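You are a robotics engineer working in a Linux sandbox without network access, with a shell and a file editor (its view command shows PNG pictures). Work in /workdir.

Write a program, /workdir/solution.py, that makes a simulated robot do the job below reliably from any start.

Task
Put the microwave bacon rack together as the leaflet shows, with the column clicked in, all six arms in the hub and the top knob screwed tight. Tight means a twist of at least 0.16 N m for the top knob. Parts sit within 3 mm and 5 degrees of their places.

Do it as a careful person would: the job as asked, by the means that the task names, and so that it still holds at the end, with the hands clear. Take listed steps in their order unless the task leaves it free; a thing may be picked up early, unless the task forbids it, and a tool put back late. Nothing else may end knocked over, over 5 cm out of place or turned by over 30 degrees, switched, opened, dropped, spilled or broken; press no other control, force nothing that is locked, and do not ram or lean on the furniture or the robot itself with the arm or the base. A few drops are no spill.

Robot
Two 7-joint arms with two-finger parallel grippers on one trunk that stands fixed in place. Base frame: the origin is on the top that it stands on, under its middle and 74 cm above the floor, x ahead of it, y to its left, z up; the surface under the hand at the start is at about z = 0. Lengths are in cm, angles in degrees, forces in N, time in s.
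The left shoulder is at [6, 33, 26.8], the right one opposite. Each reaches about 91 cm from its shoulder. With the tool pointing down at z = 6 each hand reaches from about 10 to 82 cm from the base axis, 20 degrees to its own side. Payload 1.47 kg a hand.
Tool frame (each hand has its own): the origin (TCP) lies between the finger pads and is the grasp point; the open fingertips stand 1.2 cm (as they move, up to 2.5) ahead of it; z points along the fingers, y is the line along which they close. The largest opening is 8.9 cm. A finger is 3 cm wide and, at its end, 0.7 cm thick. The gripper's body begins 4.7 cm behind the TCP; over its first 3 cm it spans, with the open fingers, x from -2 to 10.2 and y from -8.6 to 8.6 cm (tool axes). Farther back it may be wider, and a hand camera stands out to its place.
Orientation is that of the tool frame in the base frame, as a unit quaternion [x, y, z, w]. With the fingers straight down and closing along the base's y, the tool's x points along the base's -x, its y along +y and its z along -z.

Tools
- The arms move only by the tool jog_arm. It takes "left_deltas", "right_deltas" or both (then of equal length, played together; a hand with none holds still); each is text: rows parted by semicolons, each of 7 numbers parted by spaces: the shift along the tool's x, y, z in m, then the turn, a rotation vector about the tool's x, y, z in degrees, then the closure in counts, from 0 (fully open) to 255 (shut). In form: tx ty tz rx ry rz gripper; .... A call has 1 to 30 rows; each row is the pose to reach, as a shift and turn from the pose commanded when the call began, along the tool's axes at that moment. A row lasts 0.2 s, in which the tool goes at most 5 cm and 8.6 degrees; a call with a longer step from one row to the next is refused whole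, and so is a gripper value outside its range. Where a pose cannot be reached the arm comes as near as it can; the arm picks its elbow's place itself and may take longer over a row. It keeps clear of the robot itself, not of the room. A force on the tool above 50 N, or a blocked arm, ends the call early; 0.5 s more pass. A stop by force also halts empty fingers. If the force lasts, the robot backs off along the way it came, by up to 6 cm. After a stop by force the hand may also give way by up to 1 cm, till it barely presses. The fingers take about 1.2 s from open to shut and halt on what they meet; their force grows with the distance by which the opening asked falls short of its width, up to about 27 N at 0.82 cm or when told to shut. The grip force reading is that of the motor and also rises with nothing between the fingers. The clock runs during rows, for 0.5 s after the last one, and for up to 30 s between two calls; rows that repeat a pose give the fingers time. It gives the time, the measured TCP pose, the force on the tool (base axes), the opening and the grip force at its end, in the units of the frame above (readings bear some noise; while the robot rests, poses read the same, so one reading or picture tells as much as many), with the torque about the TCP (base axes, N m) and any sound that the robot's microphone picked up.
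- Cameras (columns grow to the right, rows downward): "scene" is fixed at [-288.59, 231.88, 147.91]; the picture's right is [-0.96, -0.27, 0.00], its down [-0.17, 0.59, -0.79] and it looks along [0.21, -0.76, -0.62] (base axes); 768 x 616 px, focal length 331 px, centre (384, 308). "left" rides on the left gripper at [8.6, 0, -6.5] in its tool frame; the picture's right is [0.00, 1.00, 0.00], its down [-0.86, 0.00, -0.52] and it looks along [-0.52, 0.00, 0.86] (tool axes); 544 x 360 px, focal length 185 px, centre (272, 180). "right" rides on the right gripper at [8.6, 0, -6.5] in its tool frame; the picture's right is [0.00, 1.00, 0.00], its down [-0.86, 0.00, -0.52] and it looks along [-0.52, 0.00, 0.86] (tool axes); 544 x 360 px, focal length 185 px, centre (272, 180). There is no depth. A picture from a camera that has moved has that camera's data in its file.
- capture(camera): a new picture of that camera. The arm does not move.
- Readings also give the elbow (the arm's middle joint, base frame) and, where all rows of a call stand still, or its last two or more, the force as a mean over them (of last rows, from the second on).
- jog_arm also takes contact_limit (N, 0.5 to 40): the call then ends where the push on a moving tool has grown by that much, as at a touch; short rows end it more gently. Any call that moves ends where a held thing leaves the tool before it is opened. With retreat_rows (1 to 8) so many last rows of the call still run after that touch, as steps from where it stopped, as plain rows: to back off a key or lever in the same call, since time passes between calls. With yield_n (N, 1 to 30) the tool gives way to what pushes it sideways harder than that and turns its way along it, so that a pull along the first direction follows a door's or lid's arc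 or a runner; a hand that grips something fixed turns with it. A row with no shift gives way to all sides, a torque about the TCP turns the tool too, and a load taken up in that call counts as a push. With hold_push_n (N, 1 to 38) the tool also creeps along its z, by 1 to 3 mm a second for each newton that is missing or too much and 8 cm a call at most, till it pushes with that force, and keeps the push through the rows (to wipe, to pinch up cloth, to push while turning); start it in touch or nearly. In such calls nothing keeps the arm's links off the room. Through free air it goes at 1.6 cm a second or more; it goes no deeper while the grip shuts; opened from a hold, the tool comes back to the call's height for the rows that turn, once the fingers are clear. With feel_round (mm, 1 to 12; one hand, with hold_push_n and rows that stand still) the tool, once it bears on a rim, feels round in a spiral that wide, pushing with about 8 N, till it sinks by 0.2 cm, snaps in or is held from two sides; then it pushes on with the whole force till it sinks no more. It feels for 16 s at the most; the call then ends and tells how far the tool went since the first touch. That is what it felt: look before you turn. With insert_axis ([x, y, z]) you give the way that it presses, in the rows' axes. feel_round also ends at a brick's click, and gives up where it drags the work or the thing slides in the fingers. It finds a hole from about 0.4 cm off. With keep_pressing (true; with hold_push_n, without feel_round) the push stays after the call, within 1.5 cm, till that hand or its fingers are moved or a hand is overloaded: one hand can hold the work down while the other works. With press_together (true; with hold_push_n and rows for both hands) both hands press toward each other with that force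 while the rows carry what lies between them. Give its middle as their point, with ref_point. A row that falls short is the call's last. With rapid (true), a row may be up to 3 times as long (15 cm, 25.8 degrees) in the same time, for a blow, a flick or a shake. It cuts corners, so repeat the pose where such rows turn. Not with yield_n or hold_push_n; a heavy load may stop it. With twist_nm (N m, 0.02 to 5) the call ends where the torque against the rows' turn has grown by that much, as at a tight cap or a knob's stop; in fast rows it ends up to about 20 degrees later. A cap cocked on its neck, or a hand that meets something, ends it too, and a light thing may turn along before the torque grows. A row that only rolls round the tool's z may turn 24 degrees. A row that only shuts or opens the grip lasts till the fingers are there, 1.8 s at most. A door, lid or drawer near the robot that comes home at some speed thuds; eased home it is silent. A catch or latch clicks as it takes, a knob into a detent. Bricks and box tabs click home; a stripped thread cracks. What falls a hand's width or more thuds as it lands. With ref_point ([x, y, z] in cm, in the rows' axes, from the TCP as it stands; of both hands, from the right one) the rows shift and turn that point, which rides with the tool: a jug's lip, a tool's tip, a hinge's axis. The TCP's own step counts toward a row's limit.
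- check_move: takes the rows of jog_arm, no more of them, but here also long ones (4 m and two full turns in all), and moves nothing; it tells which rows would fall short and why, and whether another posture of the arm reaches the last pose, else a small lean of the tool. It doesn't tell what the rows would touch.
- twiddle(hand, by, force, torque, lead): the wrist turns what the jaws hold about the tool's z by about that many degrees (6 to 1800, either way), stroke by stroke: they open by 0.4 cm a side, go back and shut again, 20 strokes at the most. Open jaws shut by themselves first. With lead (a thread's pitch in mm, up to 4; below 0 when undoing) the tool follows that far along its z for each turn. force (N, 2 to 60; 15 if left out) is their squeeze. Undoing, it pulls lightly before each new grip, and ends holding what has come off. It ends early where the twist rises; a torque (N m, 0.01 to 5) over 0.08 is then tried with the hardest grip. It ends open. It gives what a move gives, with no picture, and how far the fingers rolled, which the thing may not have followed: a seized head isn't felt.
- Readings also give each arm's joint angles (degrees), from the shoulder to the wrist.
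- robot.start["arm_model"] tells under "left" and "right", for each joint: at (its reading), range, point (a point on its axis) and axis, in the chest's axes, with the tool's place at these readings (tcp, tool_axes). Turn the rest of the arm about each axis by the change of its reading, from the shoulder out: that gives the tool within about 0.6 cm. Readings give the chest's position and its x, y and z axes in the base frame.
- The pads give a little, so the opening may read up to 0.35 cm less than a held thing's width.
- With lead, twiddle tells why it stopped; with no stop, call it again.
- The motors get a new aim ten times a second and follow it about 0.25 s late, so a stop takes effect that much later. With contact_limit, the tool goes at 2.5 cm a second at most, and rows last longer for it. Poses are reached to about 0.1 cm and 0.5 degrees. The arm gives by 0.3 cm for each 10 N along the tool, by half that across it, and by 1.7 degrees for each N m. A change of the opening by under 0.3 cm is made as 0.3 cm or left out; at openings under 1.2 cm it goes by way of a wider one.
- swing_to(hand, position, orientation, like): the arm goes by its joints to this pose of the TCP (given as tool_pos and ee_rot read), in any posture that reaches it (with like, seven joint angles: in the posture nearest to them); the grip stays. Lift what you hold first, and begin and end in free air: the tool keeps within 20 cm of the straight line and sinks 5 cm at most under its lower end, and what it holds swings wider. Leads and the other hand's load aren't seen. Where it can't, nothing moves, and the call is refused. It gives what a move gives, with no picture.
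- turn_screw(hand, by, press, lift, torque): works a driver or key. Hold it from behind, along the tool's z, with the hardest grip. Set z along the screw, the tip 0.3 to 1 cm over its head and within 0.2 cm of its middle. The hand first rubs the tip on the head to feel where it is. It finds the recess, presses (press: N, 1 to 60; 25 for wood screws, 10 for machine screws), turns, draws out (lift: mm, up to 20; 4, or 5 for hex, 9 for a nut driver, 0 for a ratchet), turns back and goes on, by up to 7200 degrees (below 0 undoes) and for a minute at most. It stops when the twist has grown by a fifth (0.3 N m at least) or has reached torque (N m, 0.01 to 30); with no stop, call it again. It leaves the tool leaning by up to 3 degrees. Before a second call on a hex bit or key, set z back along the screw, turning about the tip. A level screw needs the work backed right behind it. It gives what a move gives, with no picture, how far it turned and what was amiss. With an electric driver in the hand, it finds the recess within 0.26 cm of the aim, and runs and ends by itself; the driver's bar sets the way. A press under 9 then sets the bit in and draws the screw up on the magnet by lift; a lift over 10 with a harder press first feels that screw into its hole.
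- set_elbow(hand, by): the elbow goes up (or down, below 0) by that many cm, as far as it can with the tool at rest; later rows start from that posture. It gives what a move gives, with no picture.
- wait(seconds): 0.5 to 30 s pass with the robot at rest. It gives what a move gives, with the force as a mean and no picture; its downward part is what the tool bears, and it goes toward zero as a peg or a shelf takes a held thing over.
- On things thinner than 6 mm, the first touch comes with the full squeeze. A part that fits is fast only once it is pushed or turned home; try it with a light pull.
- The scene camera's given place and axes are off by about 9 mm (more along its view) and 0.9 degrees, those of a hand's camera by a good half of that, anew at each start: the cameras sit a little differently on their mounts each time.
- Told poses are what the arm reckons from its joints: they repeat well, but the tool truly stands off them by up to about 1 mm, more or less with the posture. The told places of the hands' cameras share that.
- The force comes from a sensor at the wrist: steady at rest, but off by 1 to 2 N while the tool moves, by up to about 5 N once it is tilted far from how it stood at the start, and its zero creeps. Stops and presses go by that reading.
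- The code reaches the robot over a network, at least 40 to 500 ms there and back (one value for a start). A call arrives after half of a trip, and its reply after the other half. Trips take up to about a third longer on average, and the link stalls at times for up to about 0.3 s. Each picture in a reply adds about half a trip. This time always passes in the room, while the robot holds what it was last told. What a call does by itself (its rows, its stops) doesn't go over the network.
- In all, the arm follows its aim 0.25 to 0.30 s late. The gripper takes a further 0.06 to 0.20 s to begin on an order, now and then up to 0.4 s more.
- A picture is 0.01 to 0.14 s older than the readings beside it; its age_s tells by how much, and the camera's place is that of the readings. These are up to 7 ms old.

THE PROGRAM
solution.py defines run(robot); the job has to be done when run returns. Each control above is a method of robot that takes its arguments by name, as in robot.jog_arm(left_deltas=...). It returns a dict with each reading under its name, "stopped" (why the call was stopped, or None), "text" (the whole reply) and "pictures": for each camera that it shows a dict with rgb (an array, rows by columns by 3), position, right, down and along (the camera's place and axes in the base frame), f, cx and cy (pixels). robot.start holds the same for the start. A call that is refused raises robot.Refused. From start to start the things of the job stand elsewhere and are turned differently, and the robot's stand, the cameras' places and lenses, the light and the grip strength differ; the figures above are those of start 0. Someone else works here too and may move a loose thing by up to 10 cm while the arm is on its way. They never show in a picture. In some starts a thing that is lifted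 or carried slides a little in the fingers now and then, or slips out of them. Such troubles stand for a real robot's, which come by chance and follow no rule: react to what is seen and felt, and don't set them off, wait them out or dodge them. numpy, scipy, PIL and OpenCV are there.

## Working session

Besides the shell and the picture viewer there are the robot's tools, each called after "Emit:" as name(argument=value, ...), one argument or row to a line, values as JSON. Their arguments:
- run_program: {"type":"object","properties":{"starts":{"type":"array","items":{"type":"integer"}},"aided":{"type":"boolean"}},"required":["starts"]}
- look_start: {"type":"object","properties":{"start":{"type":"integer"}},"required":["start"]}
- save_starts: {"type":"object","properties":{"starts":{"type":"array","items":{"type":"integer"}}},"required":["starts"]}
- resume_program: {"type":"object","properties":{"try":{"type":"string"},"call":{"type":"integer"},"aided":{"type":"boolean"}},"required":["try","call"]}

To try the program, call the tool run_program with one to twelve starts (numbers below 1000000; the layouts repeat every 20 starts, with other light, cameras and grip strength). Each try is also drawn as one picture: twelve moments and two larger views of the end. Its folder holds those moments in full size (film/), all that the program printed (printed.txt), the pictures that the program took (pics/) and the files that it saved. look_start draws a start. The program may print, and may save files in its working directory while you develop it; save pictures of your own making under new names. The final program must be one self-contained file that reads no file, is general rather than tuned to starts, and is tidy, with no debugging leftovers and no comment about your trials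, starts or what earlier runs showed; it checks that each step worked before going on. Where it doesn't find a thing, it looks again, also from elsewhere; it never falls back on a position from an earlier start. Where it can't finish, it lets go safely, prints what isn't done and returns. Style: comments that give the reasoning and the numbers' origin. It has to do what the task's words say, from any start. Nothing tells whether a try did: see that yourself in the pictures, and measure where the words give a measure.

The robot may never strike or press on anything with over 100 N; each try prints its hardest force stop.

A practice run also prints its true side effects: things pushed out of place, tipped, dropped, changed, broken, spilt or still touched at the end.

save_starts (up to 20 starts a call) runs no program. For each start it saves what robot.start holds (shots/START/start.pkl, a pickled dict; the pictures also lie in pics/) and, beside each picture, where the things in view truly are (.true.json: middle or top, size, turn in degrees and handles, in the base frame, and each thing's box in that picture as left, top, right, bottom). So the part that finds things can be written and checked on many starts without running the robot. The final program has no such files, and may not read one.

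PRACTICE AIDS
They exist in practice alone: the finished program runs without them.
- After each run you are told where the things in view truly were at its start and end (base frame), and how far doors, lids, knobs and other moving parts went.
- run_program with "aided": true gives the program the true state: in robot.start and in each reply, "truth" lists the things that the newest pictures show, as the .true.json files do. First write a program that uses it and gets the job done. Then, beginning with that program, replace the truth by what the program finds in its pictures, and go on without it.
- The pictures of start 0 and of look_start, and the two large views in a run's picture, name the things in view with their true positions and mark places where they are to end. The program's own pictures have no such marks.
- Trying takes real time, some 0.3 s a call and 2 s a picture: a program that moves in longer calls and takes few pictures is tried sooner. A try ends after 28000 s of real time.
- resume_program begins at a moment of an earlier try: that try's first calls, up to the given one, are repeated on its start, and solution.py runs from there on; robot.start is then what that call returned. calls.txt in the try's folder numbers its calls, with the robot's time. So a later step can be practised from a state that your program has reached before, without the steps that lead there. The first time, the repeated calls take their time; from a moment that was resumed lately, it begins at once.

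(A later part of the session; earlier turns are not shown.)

View /workdir/dev/o.png

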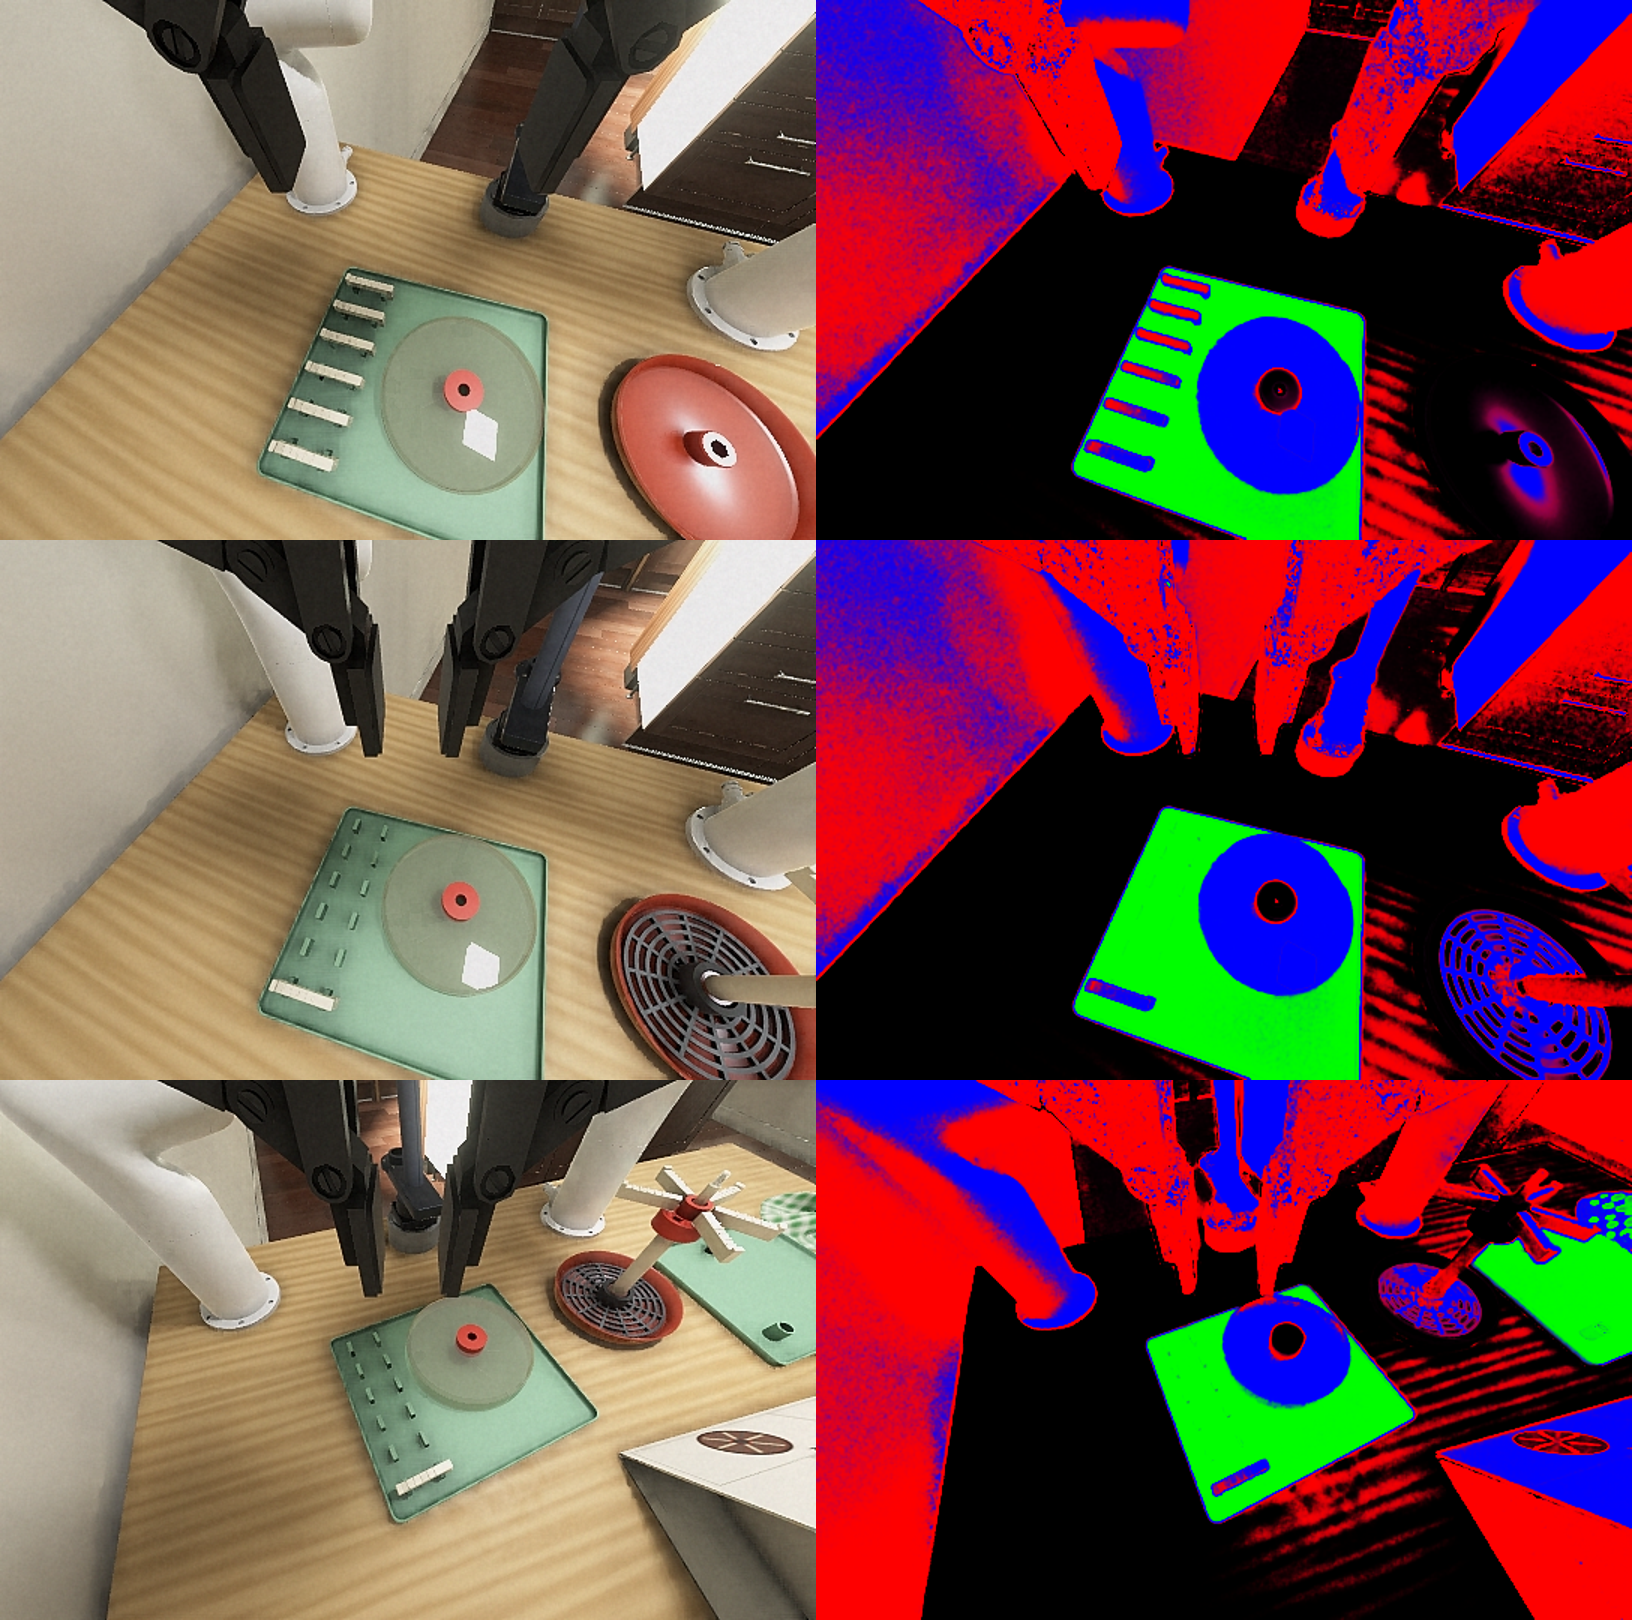

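```bash
cd /workdir && cat dev/f_head.py && cat dev/f_vision.py
```

```text
"""Puts the microwave bacon rack together with the left hand and its camera.

The leaflet's order is: grate, column (clicked in), hub, six arms, shield, top knob (screwed tight).
Each part is found by its colour and then measured by fitting its outline to the picture's edges.
Just before a part goes in, one picture shows both it and its seat; that takes out the arm's own
error (1 to 2 mm between postures) and any slide in the fingers.

Lengths are in cm, angles in degrees, forces in N. A frame is a 4 x 4 matrix.
"""
import math
from contextlib import suppress
from dataclasses import dataclass
from functools import partial

import cv2
import numpy as np
from scipy.spatial.transform import Rotation


class Trouble(Exception):
    """A step did not work; the text says what was seen or felt."""


class Lost(Trouble):
    """A part is not where it was meant to be, so it has to be looked for."""


# ---------------------------------------------------------------- frames

UP = np.array([0.0, 0.0, 1.0])
inverse = np.linalg.inv


def turn(vector):
    """Rotation matrix of a rotation vector."""
    return cv2.Rodrigues(np.radians(np.asarray(vector, float)))[0]


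def turn_vector(matrix):
    return Rotation.from_matrix(matrix).as_rotvec(degrees=True)


def pose(place=(0, 0, 0), rotation=np.eye(3)):
    frame = np.eye(4)
    frame[:3, :3], frame[:3, 3] = rotation, place
    return frame


def upright(yaw=0.0, place=(0, 0, 0)):
    return pose(place, turn(UP * yaw))


def nudge(change, pivot=(0, 0, 0)):
    """A shift (first three numbers) and a turn about the pivot (last three)."""
    return pose(np.add(pivot, change[:3]), turn(change[3:])) @ inverse(pose(pivot))


def shifted(frame, by):
    return pose(frame[:3, 3] + by, frame[:3, :3])


def at_height(frame, z):
    return shifted(frame, UP * (z - frame[2, 3]))


def turned(frame, yaws):
    return [frame @ upright(yaw) for yaw in yaws]


def apply(frame, points):
    return np.asarray(points) @ frame[:3, :3].T + frame[:3, 3]


def apart(one, other):
    """Level distance between two frames."""
    return np.linalg.norm((one - other)[:2, 3])


def yaw_of(frame):
    return math.degrees(math.atan2(frame[1, 0] - frame[0, 1], frame[0, 0] + frame[1, 1]))


def wrap(angle, period=360.0):
    return (angle + period / 2) % period - period / 2


def hand_down(place, heading, pitch=0.0):
    """Fingers down, leaning forward by the pitch; the camera, behind them, looks along the heading."""
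    return pose(place, turn(UP * heading) @ turn([0, -pitch, 0]) @ np.diag([-1.0, 1.0, -1.0]))


def heading_of(tool):
    return math.degrees(math.atan2(-tool[0, 1], tool[1, 1]))


def grid(*ranges):
    return np.stack(np.meshgrid(*ranges, indexing="ij"), -1)


def about(span, step):
    count = round(span / step)
    return np.arange(-count, count + 1) * step


# ---------------------------------------------------------------- outlines

def polygon(radius, corners, start=0.0):
    angles = np.radians(start + np.arange(corners) * 360 / corners)
    return radius * np.c_[np.cos(angles), np.sin(angles)]


def rectangle(x0, x1, y0, y1):
    return np.array([[x0, y0], [x1, y0], [x1, y1], [x0, y1]], float)


def hexagon(across_flats):
    """One flat faces along x."""
    return polygon(across_flats / math.sqrt(3), 6, 30)


def around(outline, count):
    return [outline @ turn(UP * 360 * k / count)[:2, :2].T for k in range(count)]


class Shape:
    """Upright prisms (outline, bottom, top) and level marks (outline, height), as points on their edges.

    An outline is a convex polygon, counterclockwise, or the radius of a circle about the axis.
    """

    def __init__(self, prisms, marks=(), spacing=0.15):
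        self.spacing = spacing
        self.points, self.tangents, self.rounds, self.solids, self.corners = [], [], [], [], []
        for outline, bottom, top in prisms:
            self.add_loop(outline, bottom)
            self.add_loop(outline, top)
            heights = bottom + self.steps(top - bottom) * (top - bottom)
            if np.ndim(outline):
                self.points += [[*corner, z] for corner in outline for z in heights]
                self.tangents += [UP] * (len(outline) * len(heights))
            else:
                self.rounds += [(outline, z) for z in heights]
                outline = polygon(outline, 32)
            self.corners.append([[*corner, z] for corner in outline for z in (bottom, top)])
            sides = (np.roll(outline, -1, 0) - outline)[:, ::-1] * [1, -1]
            sides /= np.linalg.norm(sides, axis=1)[:, None]
            self.solids.append((np.r_[np.c_[sides, np.zeros(len(sides))], [UP, -UP]],
                                np.r_[(sides * outline).sum(1), top, -bottom]))
        for outline, z in marks:
            self.add_loop(outline, z)
        self.rounds = np.reshape(self.rounds, (-1, 2))

    def steps(self, length):
        count = max(1, round(length / self.spacing))
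        return (np.arange(count) + 1) / (count + 1)

    def add_loop(self, outline, z):
        if np.ndim(outline):
            for start, end in zip(outline, np.roll(outline, -1, 0)):
                length = np.linalg.norm(end - start)
                for part in self.steps(length):
                    self.points.append([*(start + (end - start) * part), z])
                    self.tangents.append([*(end - start) / length, 0])
        else:
            for x, y in polygon(1, min(120, round(2 * math.pi * outline / self.spacing))):
                self.points.append([outline * x, outline * y, z])
                self.tangents.append([-y, x, 0])

    def hides(self, points, eye, margin):
        """Which points have a prism, grown by the margin, between them and the eye."""
        hidden = np.zeros(len(points), bool)
        for normals, offsets in self.solids:
            slope = (eye - points) @ normals.T + 1e-9
            crossing = (offsets + margin - points @ normals.T) / slope
            hidden |= np.where(slope < 0, crossing, 0).max(1) < np.where(slope > 0, crossing, 1).min(1)
        return hidden

    def edges(self, eye):
        """Points and tangents of all edges, with the two lines at which a round wall turns from the eye."""
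        radius, z = np.r_[self.rounds, self.rounds].T
        aside = np.arccos(np.minimum(radius / np.linalg.norm(eye[:2]), 1)) * np.repeat([1, -1], len(self.rounds))
        angles = math.atan2(eye[1], eye[0]) + aside
        return (np.r_[self.points, np.c_[radius * np.cos(angles), radius * np.sin(angles), z]],
                np.r_[self.tangents, np.tile(UP, (len(z), 1))])


class Lattice(Shape):
    """A collar with thin rings and spokes round it; as prisms they would be too many."""

    def __init__(self, collar, bore, rings, spokes, half_width, top):
        self.rings, self.pitch, self.half_width, self.top = np.array(rings), 360 / spokes, half_width, top
        marks = [(ring + side * half_width, top) for ring in rings for side in (-1, 1)]
        spoke = rectangle(collar[0], rings[-1] - half_width, -half_width, half_width)
        super().__init__([collar], [(bore, collar[2])] + marks + [(outline, top) for outline in around(spoke, spokes)], 0.25)

    def hides(self, points, eye, margin):
        depth = self.top + margin - points[:, 2]
        x, y, _ = (points + (eye - points) * (depth / (eye[2] - points[:, 2]))[:, None]).T
        radius, angle = np.hypot(x, y), np.radians(wrap(np.degrees(np.arctan2(y, x)), self.pitch))
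        off = np.minimum(np.abs(radius[:, None] - self.rings).min(1), radius * np.abs(angle) + (radius > self.rings[-1]))
        return super().hides(points, eye, margin) | (depth > 0) & (off < self.half_width + margin)


class Group:
    """Shapes that move as one, each with its frame in the group."""

    def __init__(self, members):
        self.members = [(shape, frame, inverse(frame)) for shape, frame in members]

    def hides(self, points, eye, margin):
        return np.any([shape.hides(apply(back, points), apply(back, eye), margin)
                       for shape, _, back in self.members], 0)

    def edges(self, eye):
        points, tangents = [], []
        for shape, frame, back in self.members:
            own_points, own_tangents = shape.edges(apply(back, eye))
            points.append(apply(frame, own_points))
            tangents.append(own_tangents @ frame[:3, :3].T)
        return np.vstack(points), np.vstack(tangents)


# ---------------------------------------------------------------- the kit

TRAY = 0.45    # height of a tray's floor
PINCH = 1.9    # the pads hold a part this far ahead of the TCP; their tips reach 0.65 farther


@dataclass(frozen=True, eq=False)
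class Part:
    """A part's frame lies in the middle of its foot. The sizes are the kit's, measured with the hand camera."""
    name: str
    shape: Shape
    colour: str
    bands: tuple             # (height over the table, radii between which it shows, radii between which it doesn't)
    period: float            # it looks the same after this turn; 0 for a round part
    rest: float = TRAY       # height of its foot as it waits
    half_length: float = 0   # for a long part the radii count from a line this far to each side
    pinch: tuple = ()        # where the pads take it
    width: float = 0         # the opening read with the part in the fingers
    opening: float = 0       # as wide as its neighbours allow
    seat: tuple = (0, 0, 0)  # its place in the rack
    lead: float = 0          # this far over the seat it first meets the rack
    meets: tuple = ()        # the parts whose outlines show where the seat is


RIM = Shape([], [(9.435, 2.87)])
SOCKET = Shape([], [(hexagon(1.4), 3.07)], 0.1)
DISH = Part("dish", Group([(RIM, pose()), (SOCKET, pose())]), "red", ((2.6, 8.2, 9.2, 10.5, 12),), 60, rest=0)
GRATE = Part(
    "grate", Lattice((2.37, 0.65, 2.38), 1.65, (3.3, 4.4, 5.5, 6.6, 7.7), 12, 0.21, 0.65),
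    "grey", ((1.1, 1.5, 7.9, 8.5, 10),), 30,
    pinch=(0, 0, 1.5), width=4.6, opening=6.5, seat=(0, 0, 0.8), lead=2.3, meets=("dish",))
COLUMN = Part(
    "column",
    Shape([(1.1, 2.4, 13.27), (hexagon(1.42), 13.27, 15.05), (0.61, 15.05, 18.6), (0.38, 18.6, 19.83)]),
    "cream", tuple((z, 0, 0.6, 2, 3) for z in range(4, 20, 3)), 60,
    pinch=(0, 0, 13.95), width=1.4, opening=3.2, seat=(0, 0, 0.88), lead=2.2, meets=("dish",))
HUB = Part(
    "hub",
    Shape([(2.79, 0.1, 1.95), (1.4, 1.95, 3.48)],
          [(0.83, 3.48)] + [(pocket, 1.95) for pocket in around(rectangle(1.56, 2.4, -0.51, 0.51), 6)]),
    "red", ((2.0, 0, 2.8, 3.8, 5.5),), 60,
    pinch=(0, 0, 2.85), width=2.75, opening=4.5, seat=(0, 0, 14.05), lead=6.8, meets=("dish", "column"))
ARM = Part(
    "arm",
    Shape([(rectangle(-3.25, 3.26, -0.5, 0.5), 1.65, 3.0),    # bar
           (rectangle(2.7, 3.26, -0.5, 0.5), 3.0, 3.33),      # lip
           (rectangle(-3.29, -2.5, -0.5, 0.5), 0.12, 2.97)]),  # peg
    "cream", ((3.1, 0, 0.5, 1.3, 2.3),), 360, half_length=2.8,
    pinch=(-1.4, 0, 2.5), width=1.0, opening=2.4, seat=(4.88, 0, 14.43), lead=3.0, meets=("hub", "arm"))
SHIELD = Part(
    "shield", Shape([(2.03, 3.1, 4.2)], [(0.62, 4.2)]),  # its red boss; the dome is clear
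    "red", ((4.2, 0, 2.0, 3, 4.5),), 0,
    pinch=(0, 0, 3.55), width=4.0, opening=6.0, seat=(0, 0, 15.5), lead=3.4, meets=("dish", "column", "hub", "arm"))
KNOB = Part(
    "knob", Shape([(1.52, 1.4, 2.8), (0.78, 0, 1.4)]),
    "grey", ((2.6, 0, 1.5, 2.6, 4),), 0,
    pinch=(0, 0, 1.65), width=3.15, opening=5.0, seat=(0, 0, 20.4), lead=0.35, meets=("shield",))

# What crosses an arm's middle line: the thin lines at its five ribs and over its peg, and its ends' edges.
ARM_LINES = np.array([(-1.19 + 0.8 * rib, 0, 3) for rib in range(5)] + [(-3.23, 0, 1.6)])
ARM_ENDS = np.array([(-3.22, 0, 0.12), (-3.22, 0, 3), (2.76, 0, 3), (2.7, 0, 3.33), (3.27, 0, 3.33)])
DROOP = nudge([0.03, 0, -0.02, 0, 3, 0], (-2.9, 0, 0.8))  # the play of its peg lets a seated arm hang by 3 degrees
THREAD = 0.7   # the knob sinks this far from the thread's tip to the shield ...
LEAD = 0.125   # ... by this much in each turn


# ---------------------------------------------------------------- seeing

MOUNT = pose([8.6, 0, -6.5], turn([0, -31.2, 0]) @ turn([0, 0, 90]))  # the hand camera, as the robot's data give it
TINTS = {"wood": (0.21, 0.37), "tray": (-0.19, 0.22), "cream": (0.08, 0.19), "grey": (0, 0.04), "dome": (-0.04, 0.22)}
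CELL = 0.25
TABLE = grid(np.arange(4, 62, CELL), np.arange(-48, 76, CELL))  # what the left hand can reach


def colours(rgb):
    """For each colour, how surely (0 to 1) each pixel has it.

    A tint is log red/green and log green/blue, which shadows leave alone. The table's wood and
    the trays' green show the camera's cast. Red lies far from all the others.
    """
    red, green, blue = np.moveaxis(np.log(rgb + 5), 2, 0)
    tint = np.dstack([red - green, green - blue])
    casts = [(tint - TINTS[name])[np.linalg.norm(tint - TINTS[name], axis=2) < 0.14] for name in ("wood", "tray")]
    tint -= np.mean([np.median(cast, 0) for cast in casts if len(cast) > 3000] or [0], 0)
    reds = np.clip((tint[..., 0] - 0.35) / 0.25, 0, 1)
    nearness = np.array([(((tint - known) ** 2).sum(2) + 1e-3) ** -3 for known in TINTS.values()], np.float32)
    return dict(zip(TINTS, nearness / nearness.sum(0) * (1 - reds)), red=reds)


def fingers(width):
    """Boxes round the fingers and their links; the tips draw back as the hand opens."""
    tip = np.interp(width, [2.6, 4.7, 6.8, 8.9], [2.57, 2.37, 1.97, 1.27])
    return Shape([(rectangle(-1.5, 1.5, *sorted([side * width / 2, side * (width / 2 + thick)])), tip - back, tip - front)
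                  for side in (1, -1) for thick, back, front in ((0.9, 2, 0), (1.8, 4, 1), (6, 12, 3.5))], spacing=9)


def sample(image, pixels, kind=cv2.INTER_LINEAR):
    return cv2.remap(image, pixels.astype(np.float32), None, kind)


class View:
    """A picture of the hand camera, with the things known to stand in the way (shape, frame)."""

    def __init__(self, picture, tool, width, mount):
        self.tool, self.camera = tool, tool @ mount
        self.focal, self.centre = picture["f"], np.array([picture["cx"], picture["cy"]]) - 0.5
        self.rgb = cv2.GaussianBlur(np.asarray(picture["rgb"], np.float32), (0, 0), 0.6)
        across, down = (cv2.Sobel(self.rgb, -1, k, 1 - k, scale=1 / 8) for k in (1, 0))
        self.slopes = np.dstack([(across * across).sum(2), (across * down).sum(2), (down * down).sum(2)])
        self.colours = colours(self.rgb)
        self.blockers = [(fingers(width), tool)]
        self.clear = 1 - self.silhouette(*self.blockers[0])
        self.clear[-25:] = 0  # the gripper's body

    def project(self, points, frame=np.eye(4)):
        seen = apply(inverse(self.camera) @ frame, points)
        return seen[..., :2] / np.maximum(seen[..., 2:], 0.1) * self.focal + self.centre

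    def silhouette(self, shape, frame):
        mask = np.zeros(self.rgb.shape[:2], np.float32)
        for corners in shape.corners:
            hull = cv2.convexHull(np.round(16 * self.project(corners, frame)).astype(np.int32))
            cv2.fillConvexPoly(mask, hull, 1, shift=4)
        return mask

    def paint(self, part, frame):
        """Pixels of the part's colour within its outline, and all pixels there."""
        mask = self.silhouette(part.shape, frame) * self.clear
        colour = self.colours[part.colour] + (part.colour != "red") * self.colours["dome"]  # as a tray tints it
        return np.array([(mask * colour).sum(), mask.sum()])

    def shows(self, part, frame, fit):
        """A part that is there has 0.35 or more as its fit times its share of colour; an empty place, under 0.18."""
        coloured, area = self.paint(part, frame)
        return fit * coloured > 0.23 * area

    def edges(self, shape, frame):
        """The shape's edge points that are in sight, their pixels and the edges' normals there."""
        eye = apply(inverse(frame), self.camera[:3, 3])
        points, tangents = shape.edges(eye)
        pixels = self.project(points, frame)
        seen = (np.abs(pixels - self.centre) < self.centre - 4).all(1) & ~shape.hides(points, eye, -0.02)
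        for blocker, place in self.blockers:
            back = inverse(place) @ frame
            seen &= ~blocker.hides(apply(back, points), apply(back, eye), 0.08)
        along = self.project(points + 0.01 * tangents, frame) - pixels
        along /= np.linalg.norm(along, axis=1)[:, None] + 1e-12
        return points[seen], pixels[seen], along[seen] @ [[0, -1], [1, 0]]

    def match(self, shape, frame, reach):
        """For each edge point, the picture's edge within reach (pixels) and a weight for its contrast."""
        points, pixels, normals = self.edges(shape, frame)
        if not len(points):
            return points, pixels, normals, np.zeros(0)
        image = self.rgb if reach <= 2 else 100 * np.dstack([self.colours["red"]] * 3)  # far off, only red is telling
        offsets = np.arange(-reach - 1, reach + 1.1, 0.5)
        line = pixels[:, None] + normals[:, None] * offsets[:, None]
        beside = normals[:, None] @ [[0, 0.8], [-0.8, 0]]
        profile = sum(sample(image, line + k * beside, cv2.INTER_CUBIC) for k in (-1, 0, 1)) / 3
        slope = np.linalg.norm(profile[:, 2:] - profile[:, :-2], axis=2)
        before, here, after, offsets = slope[:, :-2], slope[:, 1:-1], slope[:, 2:], offsets[2:-2]
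        merit = ((here > before) & (here >= after)) * np.sqrt(here) * np.exp(-0.5 * (offsets / reach) ** 2)
        best = np.arange(len(points)), merit.argmax(1)
        bend = np.minimum(before - 2 * here + after, -1e-6)  # a parabola through three samples gives the peak
        found = offsets[best[1]] + 0.25 * np.clip((before - after) / bend, -1, 1)[best]
        weight = (merit[best] > 0) * np.clip((here[best] - 2) / 10, 0, 1)  # grain makes about 2 grey levels a pixel
        return points, pixels + normals * found[:, None], normals, weight


def spot(views, part, count):
    """The places on the table that best show the part's colour, with none of it around: (frame, score to 1)."""
    offsets = grid(about(12.5, CELL), about(12.5, CELL))
    yaws = np.arange(0, 180, 7.5) if part.half_length else [0]
    scores = np.zeros((len(yaws), *TABLE.shape[:2]))
    for z, *radii in part.bands:
        seen = coloured = 0
        for view in views:
            pixels = view.project(np.dstack([TABLE, np.full(TABLE.shape[:2], z)]))
            clear = sample(view.clear, pixels)
            seen, coloured = seen + clear, coloured + clear * sample(view.colours[part.colour], pixels)
        for score, yaw in zip(scores, yaws):
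            along, beside = np.moveaxis(offsets @ turn(UP * yaw)[:2, :2], 2, 0)
            distance = np.hypot(np.maximum(np.abs(along) - part.half_length, 0), beside)
            for sign, near, far in ((1, *radii[:2]), (-1, *radii[2:])):
                band = ((distance >= near) & (distance <= far)).astype(np.float32)
                band /= band.sum()
                unseen = 0.1 * (sign < 0)  # what is out of sight speaks against the place
                share = (cv2.filter2D(coloured, -1, band) + unseen) / (cv2.filter2D(seen, -1, band) + 0.1)
                score += sign * share / len(part.bands)
    best, spots = scores.max(0), []
    for _ in range(count):
        row, column = np.unravel_index(best.argmax(), best.shape)
        yaw = yaws[scores[:, row, column].argmax()]
        spots.append((upright(yaw, [*TABLE[row, column], part.rest]), best[row, column]))
        best[np.linalg.norm(TABLE - TABLE[row, column], axis=2) < 3] = -1
    return spots


def scan(views, shape, frames, shifts):
    """Of all frames with all shifts, the one whose outline lies on the most edges."""
    shifts = np.reshape(shifts, (-1, 3))
    scores = np.zeros((len(frames), len(shifts)))
    for score, frame in zip(scores, frames):
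        count = 20
        for view in views:
            points, _, normals = view.edges(shape, frame)
            if len(points):
                every = 1 + len(points) * len(shifts) // 500000
                points, (x, y) = points[::every], normals[::every].T
                xx, xy, yy = np.moveaxis(sample(view.slopes, view.project(points + shifts[:, None], frame)), 2, 0)
                across = xx * x * x + 2 * xy * x * y + yy * y * y
                edge = np.sqrt(np.abs(across)) - np.sqrt(np.abs(xx + yy - across))
                score += (edge / (np.abs(edge) + 8)).sum(1)  # levels off, so that glare can't outvote an outline
                count += len(points)
        score /= count
    frame, shift = np.unravel_index(scores.argmax(), scores.shape)
    return frames[frame] @ pose(shifts[shift])


def adjust(sights, spread, start=None, reaches=(2, 1.5, 1.2, 1.2)):
    """Robust least squares: the values for which sights(values), each (view, shape, frame), fit the edges.

    The spread tells how far from zero each value may plausibly be (0: it is fixed). Also gives,
    for each sight, its fit: the share of its outline that lies on a clear edge.
    """
    spread = np.array(spread, float)
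    free = np.flatnonzero(spread)
    values = np.zeros(len(spread)) if start is None else np.array(start, float)
    for reach in reaches:
        matches = [view.match(shape, frame, reach) for view, shape, frame in sights(values)]
        weight = np.concatenate([match[3] for match in matches])

        def misses(trial):
            return np.concatenate([((view.project(points, frame) - pixels) * normals).sum(1) for
                                   (view, _, frame), (points, pixels, normals, _) in zip(sights(trial), matches)])
        miss = misses(values)
        slopes = np.array([misses(values + 0.01 * np.eye(len(values))[k]) - miss for k in free]).T / 0.01
        step = np.zeros(len(free))
        for _ in range(5):
            trust = weight / (1 + ((miss + slopes @ step) / (0.35 * reach)) ** 2)
            step = -np.linalg.solve(slopes.T * trust @ slopes + np.diag(spread[free] ** -2),
                                    slopes.T * trust @ miss + values[free] / spread[free] ** 2)
        values[free] += step
    agree = np.split(weight * (np.abs(miss + slopes @ step) < 0.7), np.cumsum([len(match[0]) for match in matches])[:-1])
    return values, [points.sum() / max(len(points), 20) for points in agree]


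def refine(views, shape, frame, spread, pivot=(0, 0, 0), start=None):
    change, fits = adjust(lambda values: [(view, shape, frame @ nudge(values, pivot)) for view in views], spread, start)
    return frame @ nudge(change, pivot), max(fits)


def measure(views, shape, guess, span, yaws=(0,)):
    """The frame and fit of a thing that stands within the span of the guess, turned by one of the yaws."""
    if span > 0.8:
        guess, span = scan(views, shape, [guess], grid(about(span, 0.15), about(span, 0.15), [0])), 0.3
    frame = scan(views, shape, turned(guess, yaws), grid(about(span, 0.1), about(span, 0.1), [0]))
    return refine(views, shape, frame, (0.3, 0.3, 0, 0, 0, 3 * (len(yaws) > 1)))


def all_yaws(part):
    """The turns to try for a part; an arm's direction is already known from its colour."""
    return about(8, 1) if part is ARM else about(part.period / 2, 1)


def facing(views, guess):
    """An arm seen from above is alike at both ends; the right way round its outline also takes in the peg."""
    ways = [measure(views, ARM.shape, frame, 0.7, about(6, 3)) for frame in turned(guess, (0, 180))]
    return max(ways, key=lambda way: sum(view.paint(ARM, way[0]) @ [1, -0.5] for view in views))


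def on_wood(views, part, frame):
    """Whether a part stands on the bare table, as after a slip, and not on a tray."""
    ring = np.c_[polygon(part.bands[0][3], 24), np.zeros(24)][None]
    wood, green = (sum(sample(view.colours[name] * view.clear, view.project(ring, frame)).sum() for view in views)
                   for name in ("wood", "tray"))
    return wood > 5 + 3 * green


def find(views, part, count=1):
    """The frames of up to so many such parts, the surest first."""
    found = []
    for frame, score in spot(views, part, count + 2):
        if score > 0.3:
            frame = at_height(frame, 0) if on_wood(views, part, frame) else frame
            frame, fit = facing(views, frame) if part is ARM else measure(views, part.shape, frame, 0.8, all_yaws(part)[::3])
            found.append((score * fit, frame))
    frames = []
    for merit, frame in sorted(found, key=lambda entry: -entry[0]):
        if merit > 0.3 and all(apart(frame, other) > 3 for other in frames):
            frames.append(frame)
    return frames[:count]


def in_hand(view, part, grip):
    """The held part's frame in the tool's. From the grip it can slide down and turn between the pads."""
    base, slides = view.tool @ grip, np.arange(-0.3, 1.5, 0.02)
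    if part is ARM:
        return inverse(view.tool) @ sagged_arm(view, base, slides)
    yaws = about(12, 1) if part in (GRATE, HUB) else [0]
    change = inverse(base) @ scan([view], part.shape, turned(base, yaws), grid([0], [0], -slides))
    spread = 0.03, 0.05, 1, 0.3, 0.5, 5 * (len(yaws) > 1)
    frame, _ = refine([view], part.shape, base, spread, part.pinch, [0, 0, change[2, 3], 0, 0, yaw_of(change)])
    return inverse(view.tool) @ frame


def sagged_arm(view, base, slides):
    """The fingers hide an arm's sides, so its slide and tilt are read from what crosses its middle line."""
    tone = cv2.blur(np.log(view.rgb + 10), (7, 1))  # it is dark between the fingers: contrast counts, not brightness
    steps = np.array([(tone - np.roll(tone, rows, 0)).mean(2) for rows in (2, -2)])
    line = np.maximum(np.maximum(steps.min(0), -steps.max(0)), 0)  # darker or brighter than both its sides
    edge = np.linalg.norm(cv2.Sobel(tone, -1, 0, 1, ksize=1), axis=2) / 2
    line, edge = line / (line + 0.05), edge / (edge + 0.1)
    choices = []
    for tilt in np.arange(-4, 20, 0.25):
        frame = base @ nudge([0, 0, 0, 0, tilt, 0], ARM.pinch)
        down = -slides[:, None, None] * frame[2, :3]
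        # In doubt it has not moved; if it has, its weight turns it about the peg's end, 2.3 cm from the pads.
        doubt = 0.8 * (np.abs(slides) + abs(tilt) / 10) + 2 * np.abs(slides - 2.3 * math.radians(tilt))
        score = (sample(line, view.project(ARM_LINES + down, frame)).sum(1)
                 + 0.7 * sample(edge, view.project(ARM_ENDS + down, frame)).sum(1) - doubt)
        choices.append((score.max(), shifted(frame, -UP * slides[score.argmax()])))
    return max(choices, key=lambda choice: choice[0])[1]


def calibrate(views, dish):
    """The camera's true mount and the dish's frame, for which the dish fits all views; and the worst fit.

    The mount is off by some 5 mm and 0.5 degrees, and the rack's fits leave well under 1 mm.
    """
    def sights(shape):
        return lambda values: [(view, shape, view.camera @ inverse(view.camera @ nudge(values[:6]))
                                @ dish @ upright(values[8], [*values[6:8], 0])) for view in views]
    spread = np.array([0.5, 0.5, 0.5, 0.7, 0.7, 0.7, 1, 1, 0])
    values, _ = adjust(sights(RIM), spread, reaches=(14, 8, 4, 2))
    trials = [adjust(sights(SOCKET), np.eye(9)[8] * 100, [*values[:8], yaw]) for yaw in about(24, 12)]
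    values, spread[8] = max(trials, key=lambda trial: sum(trial[1]))[0], 100
    values, fits = adjust(sights(DISH.shape), spread, values)
    return nudge(values[:6]), dish @ upright(values[8], [*values[6:8], 0]), min(fits)
```

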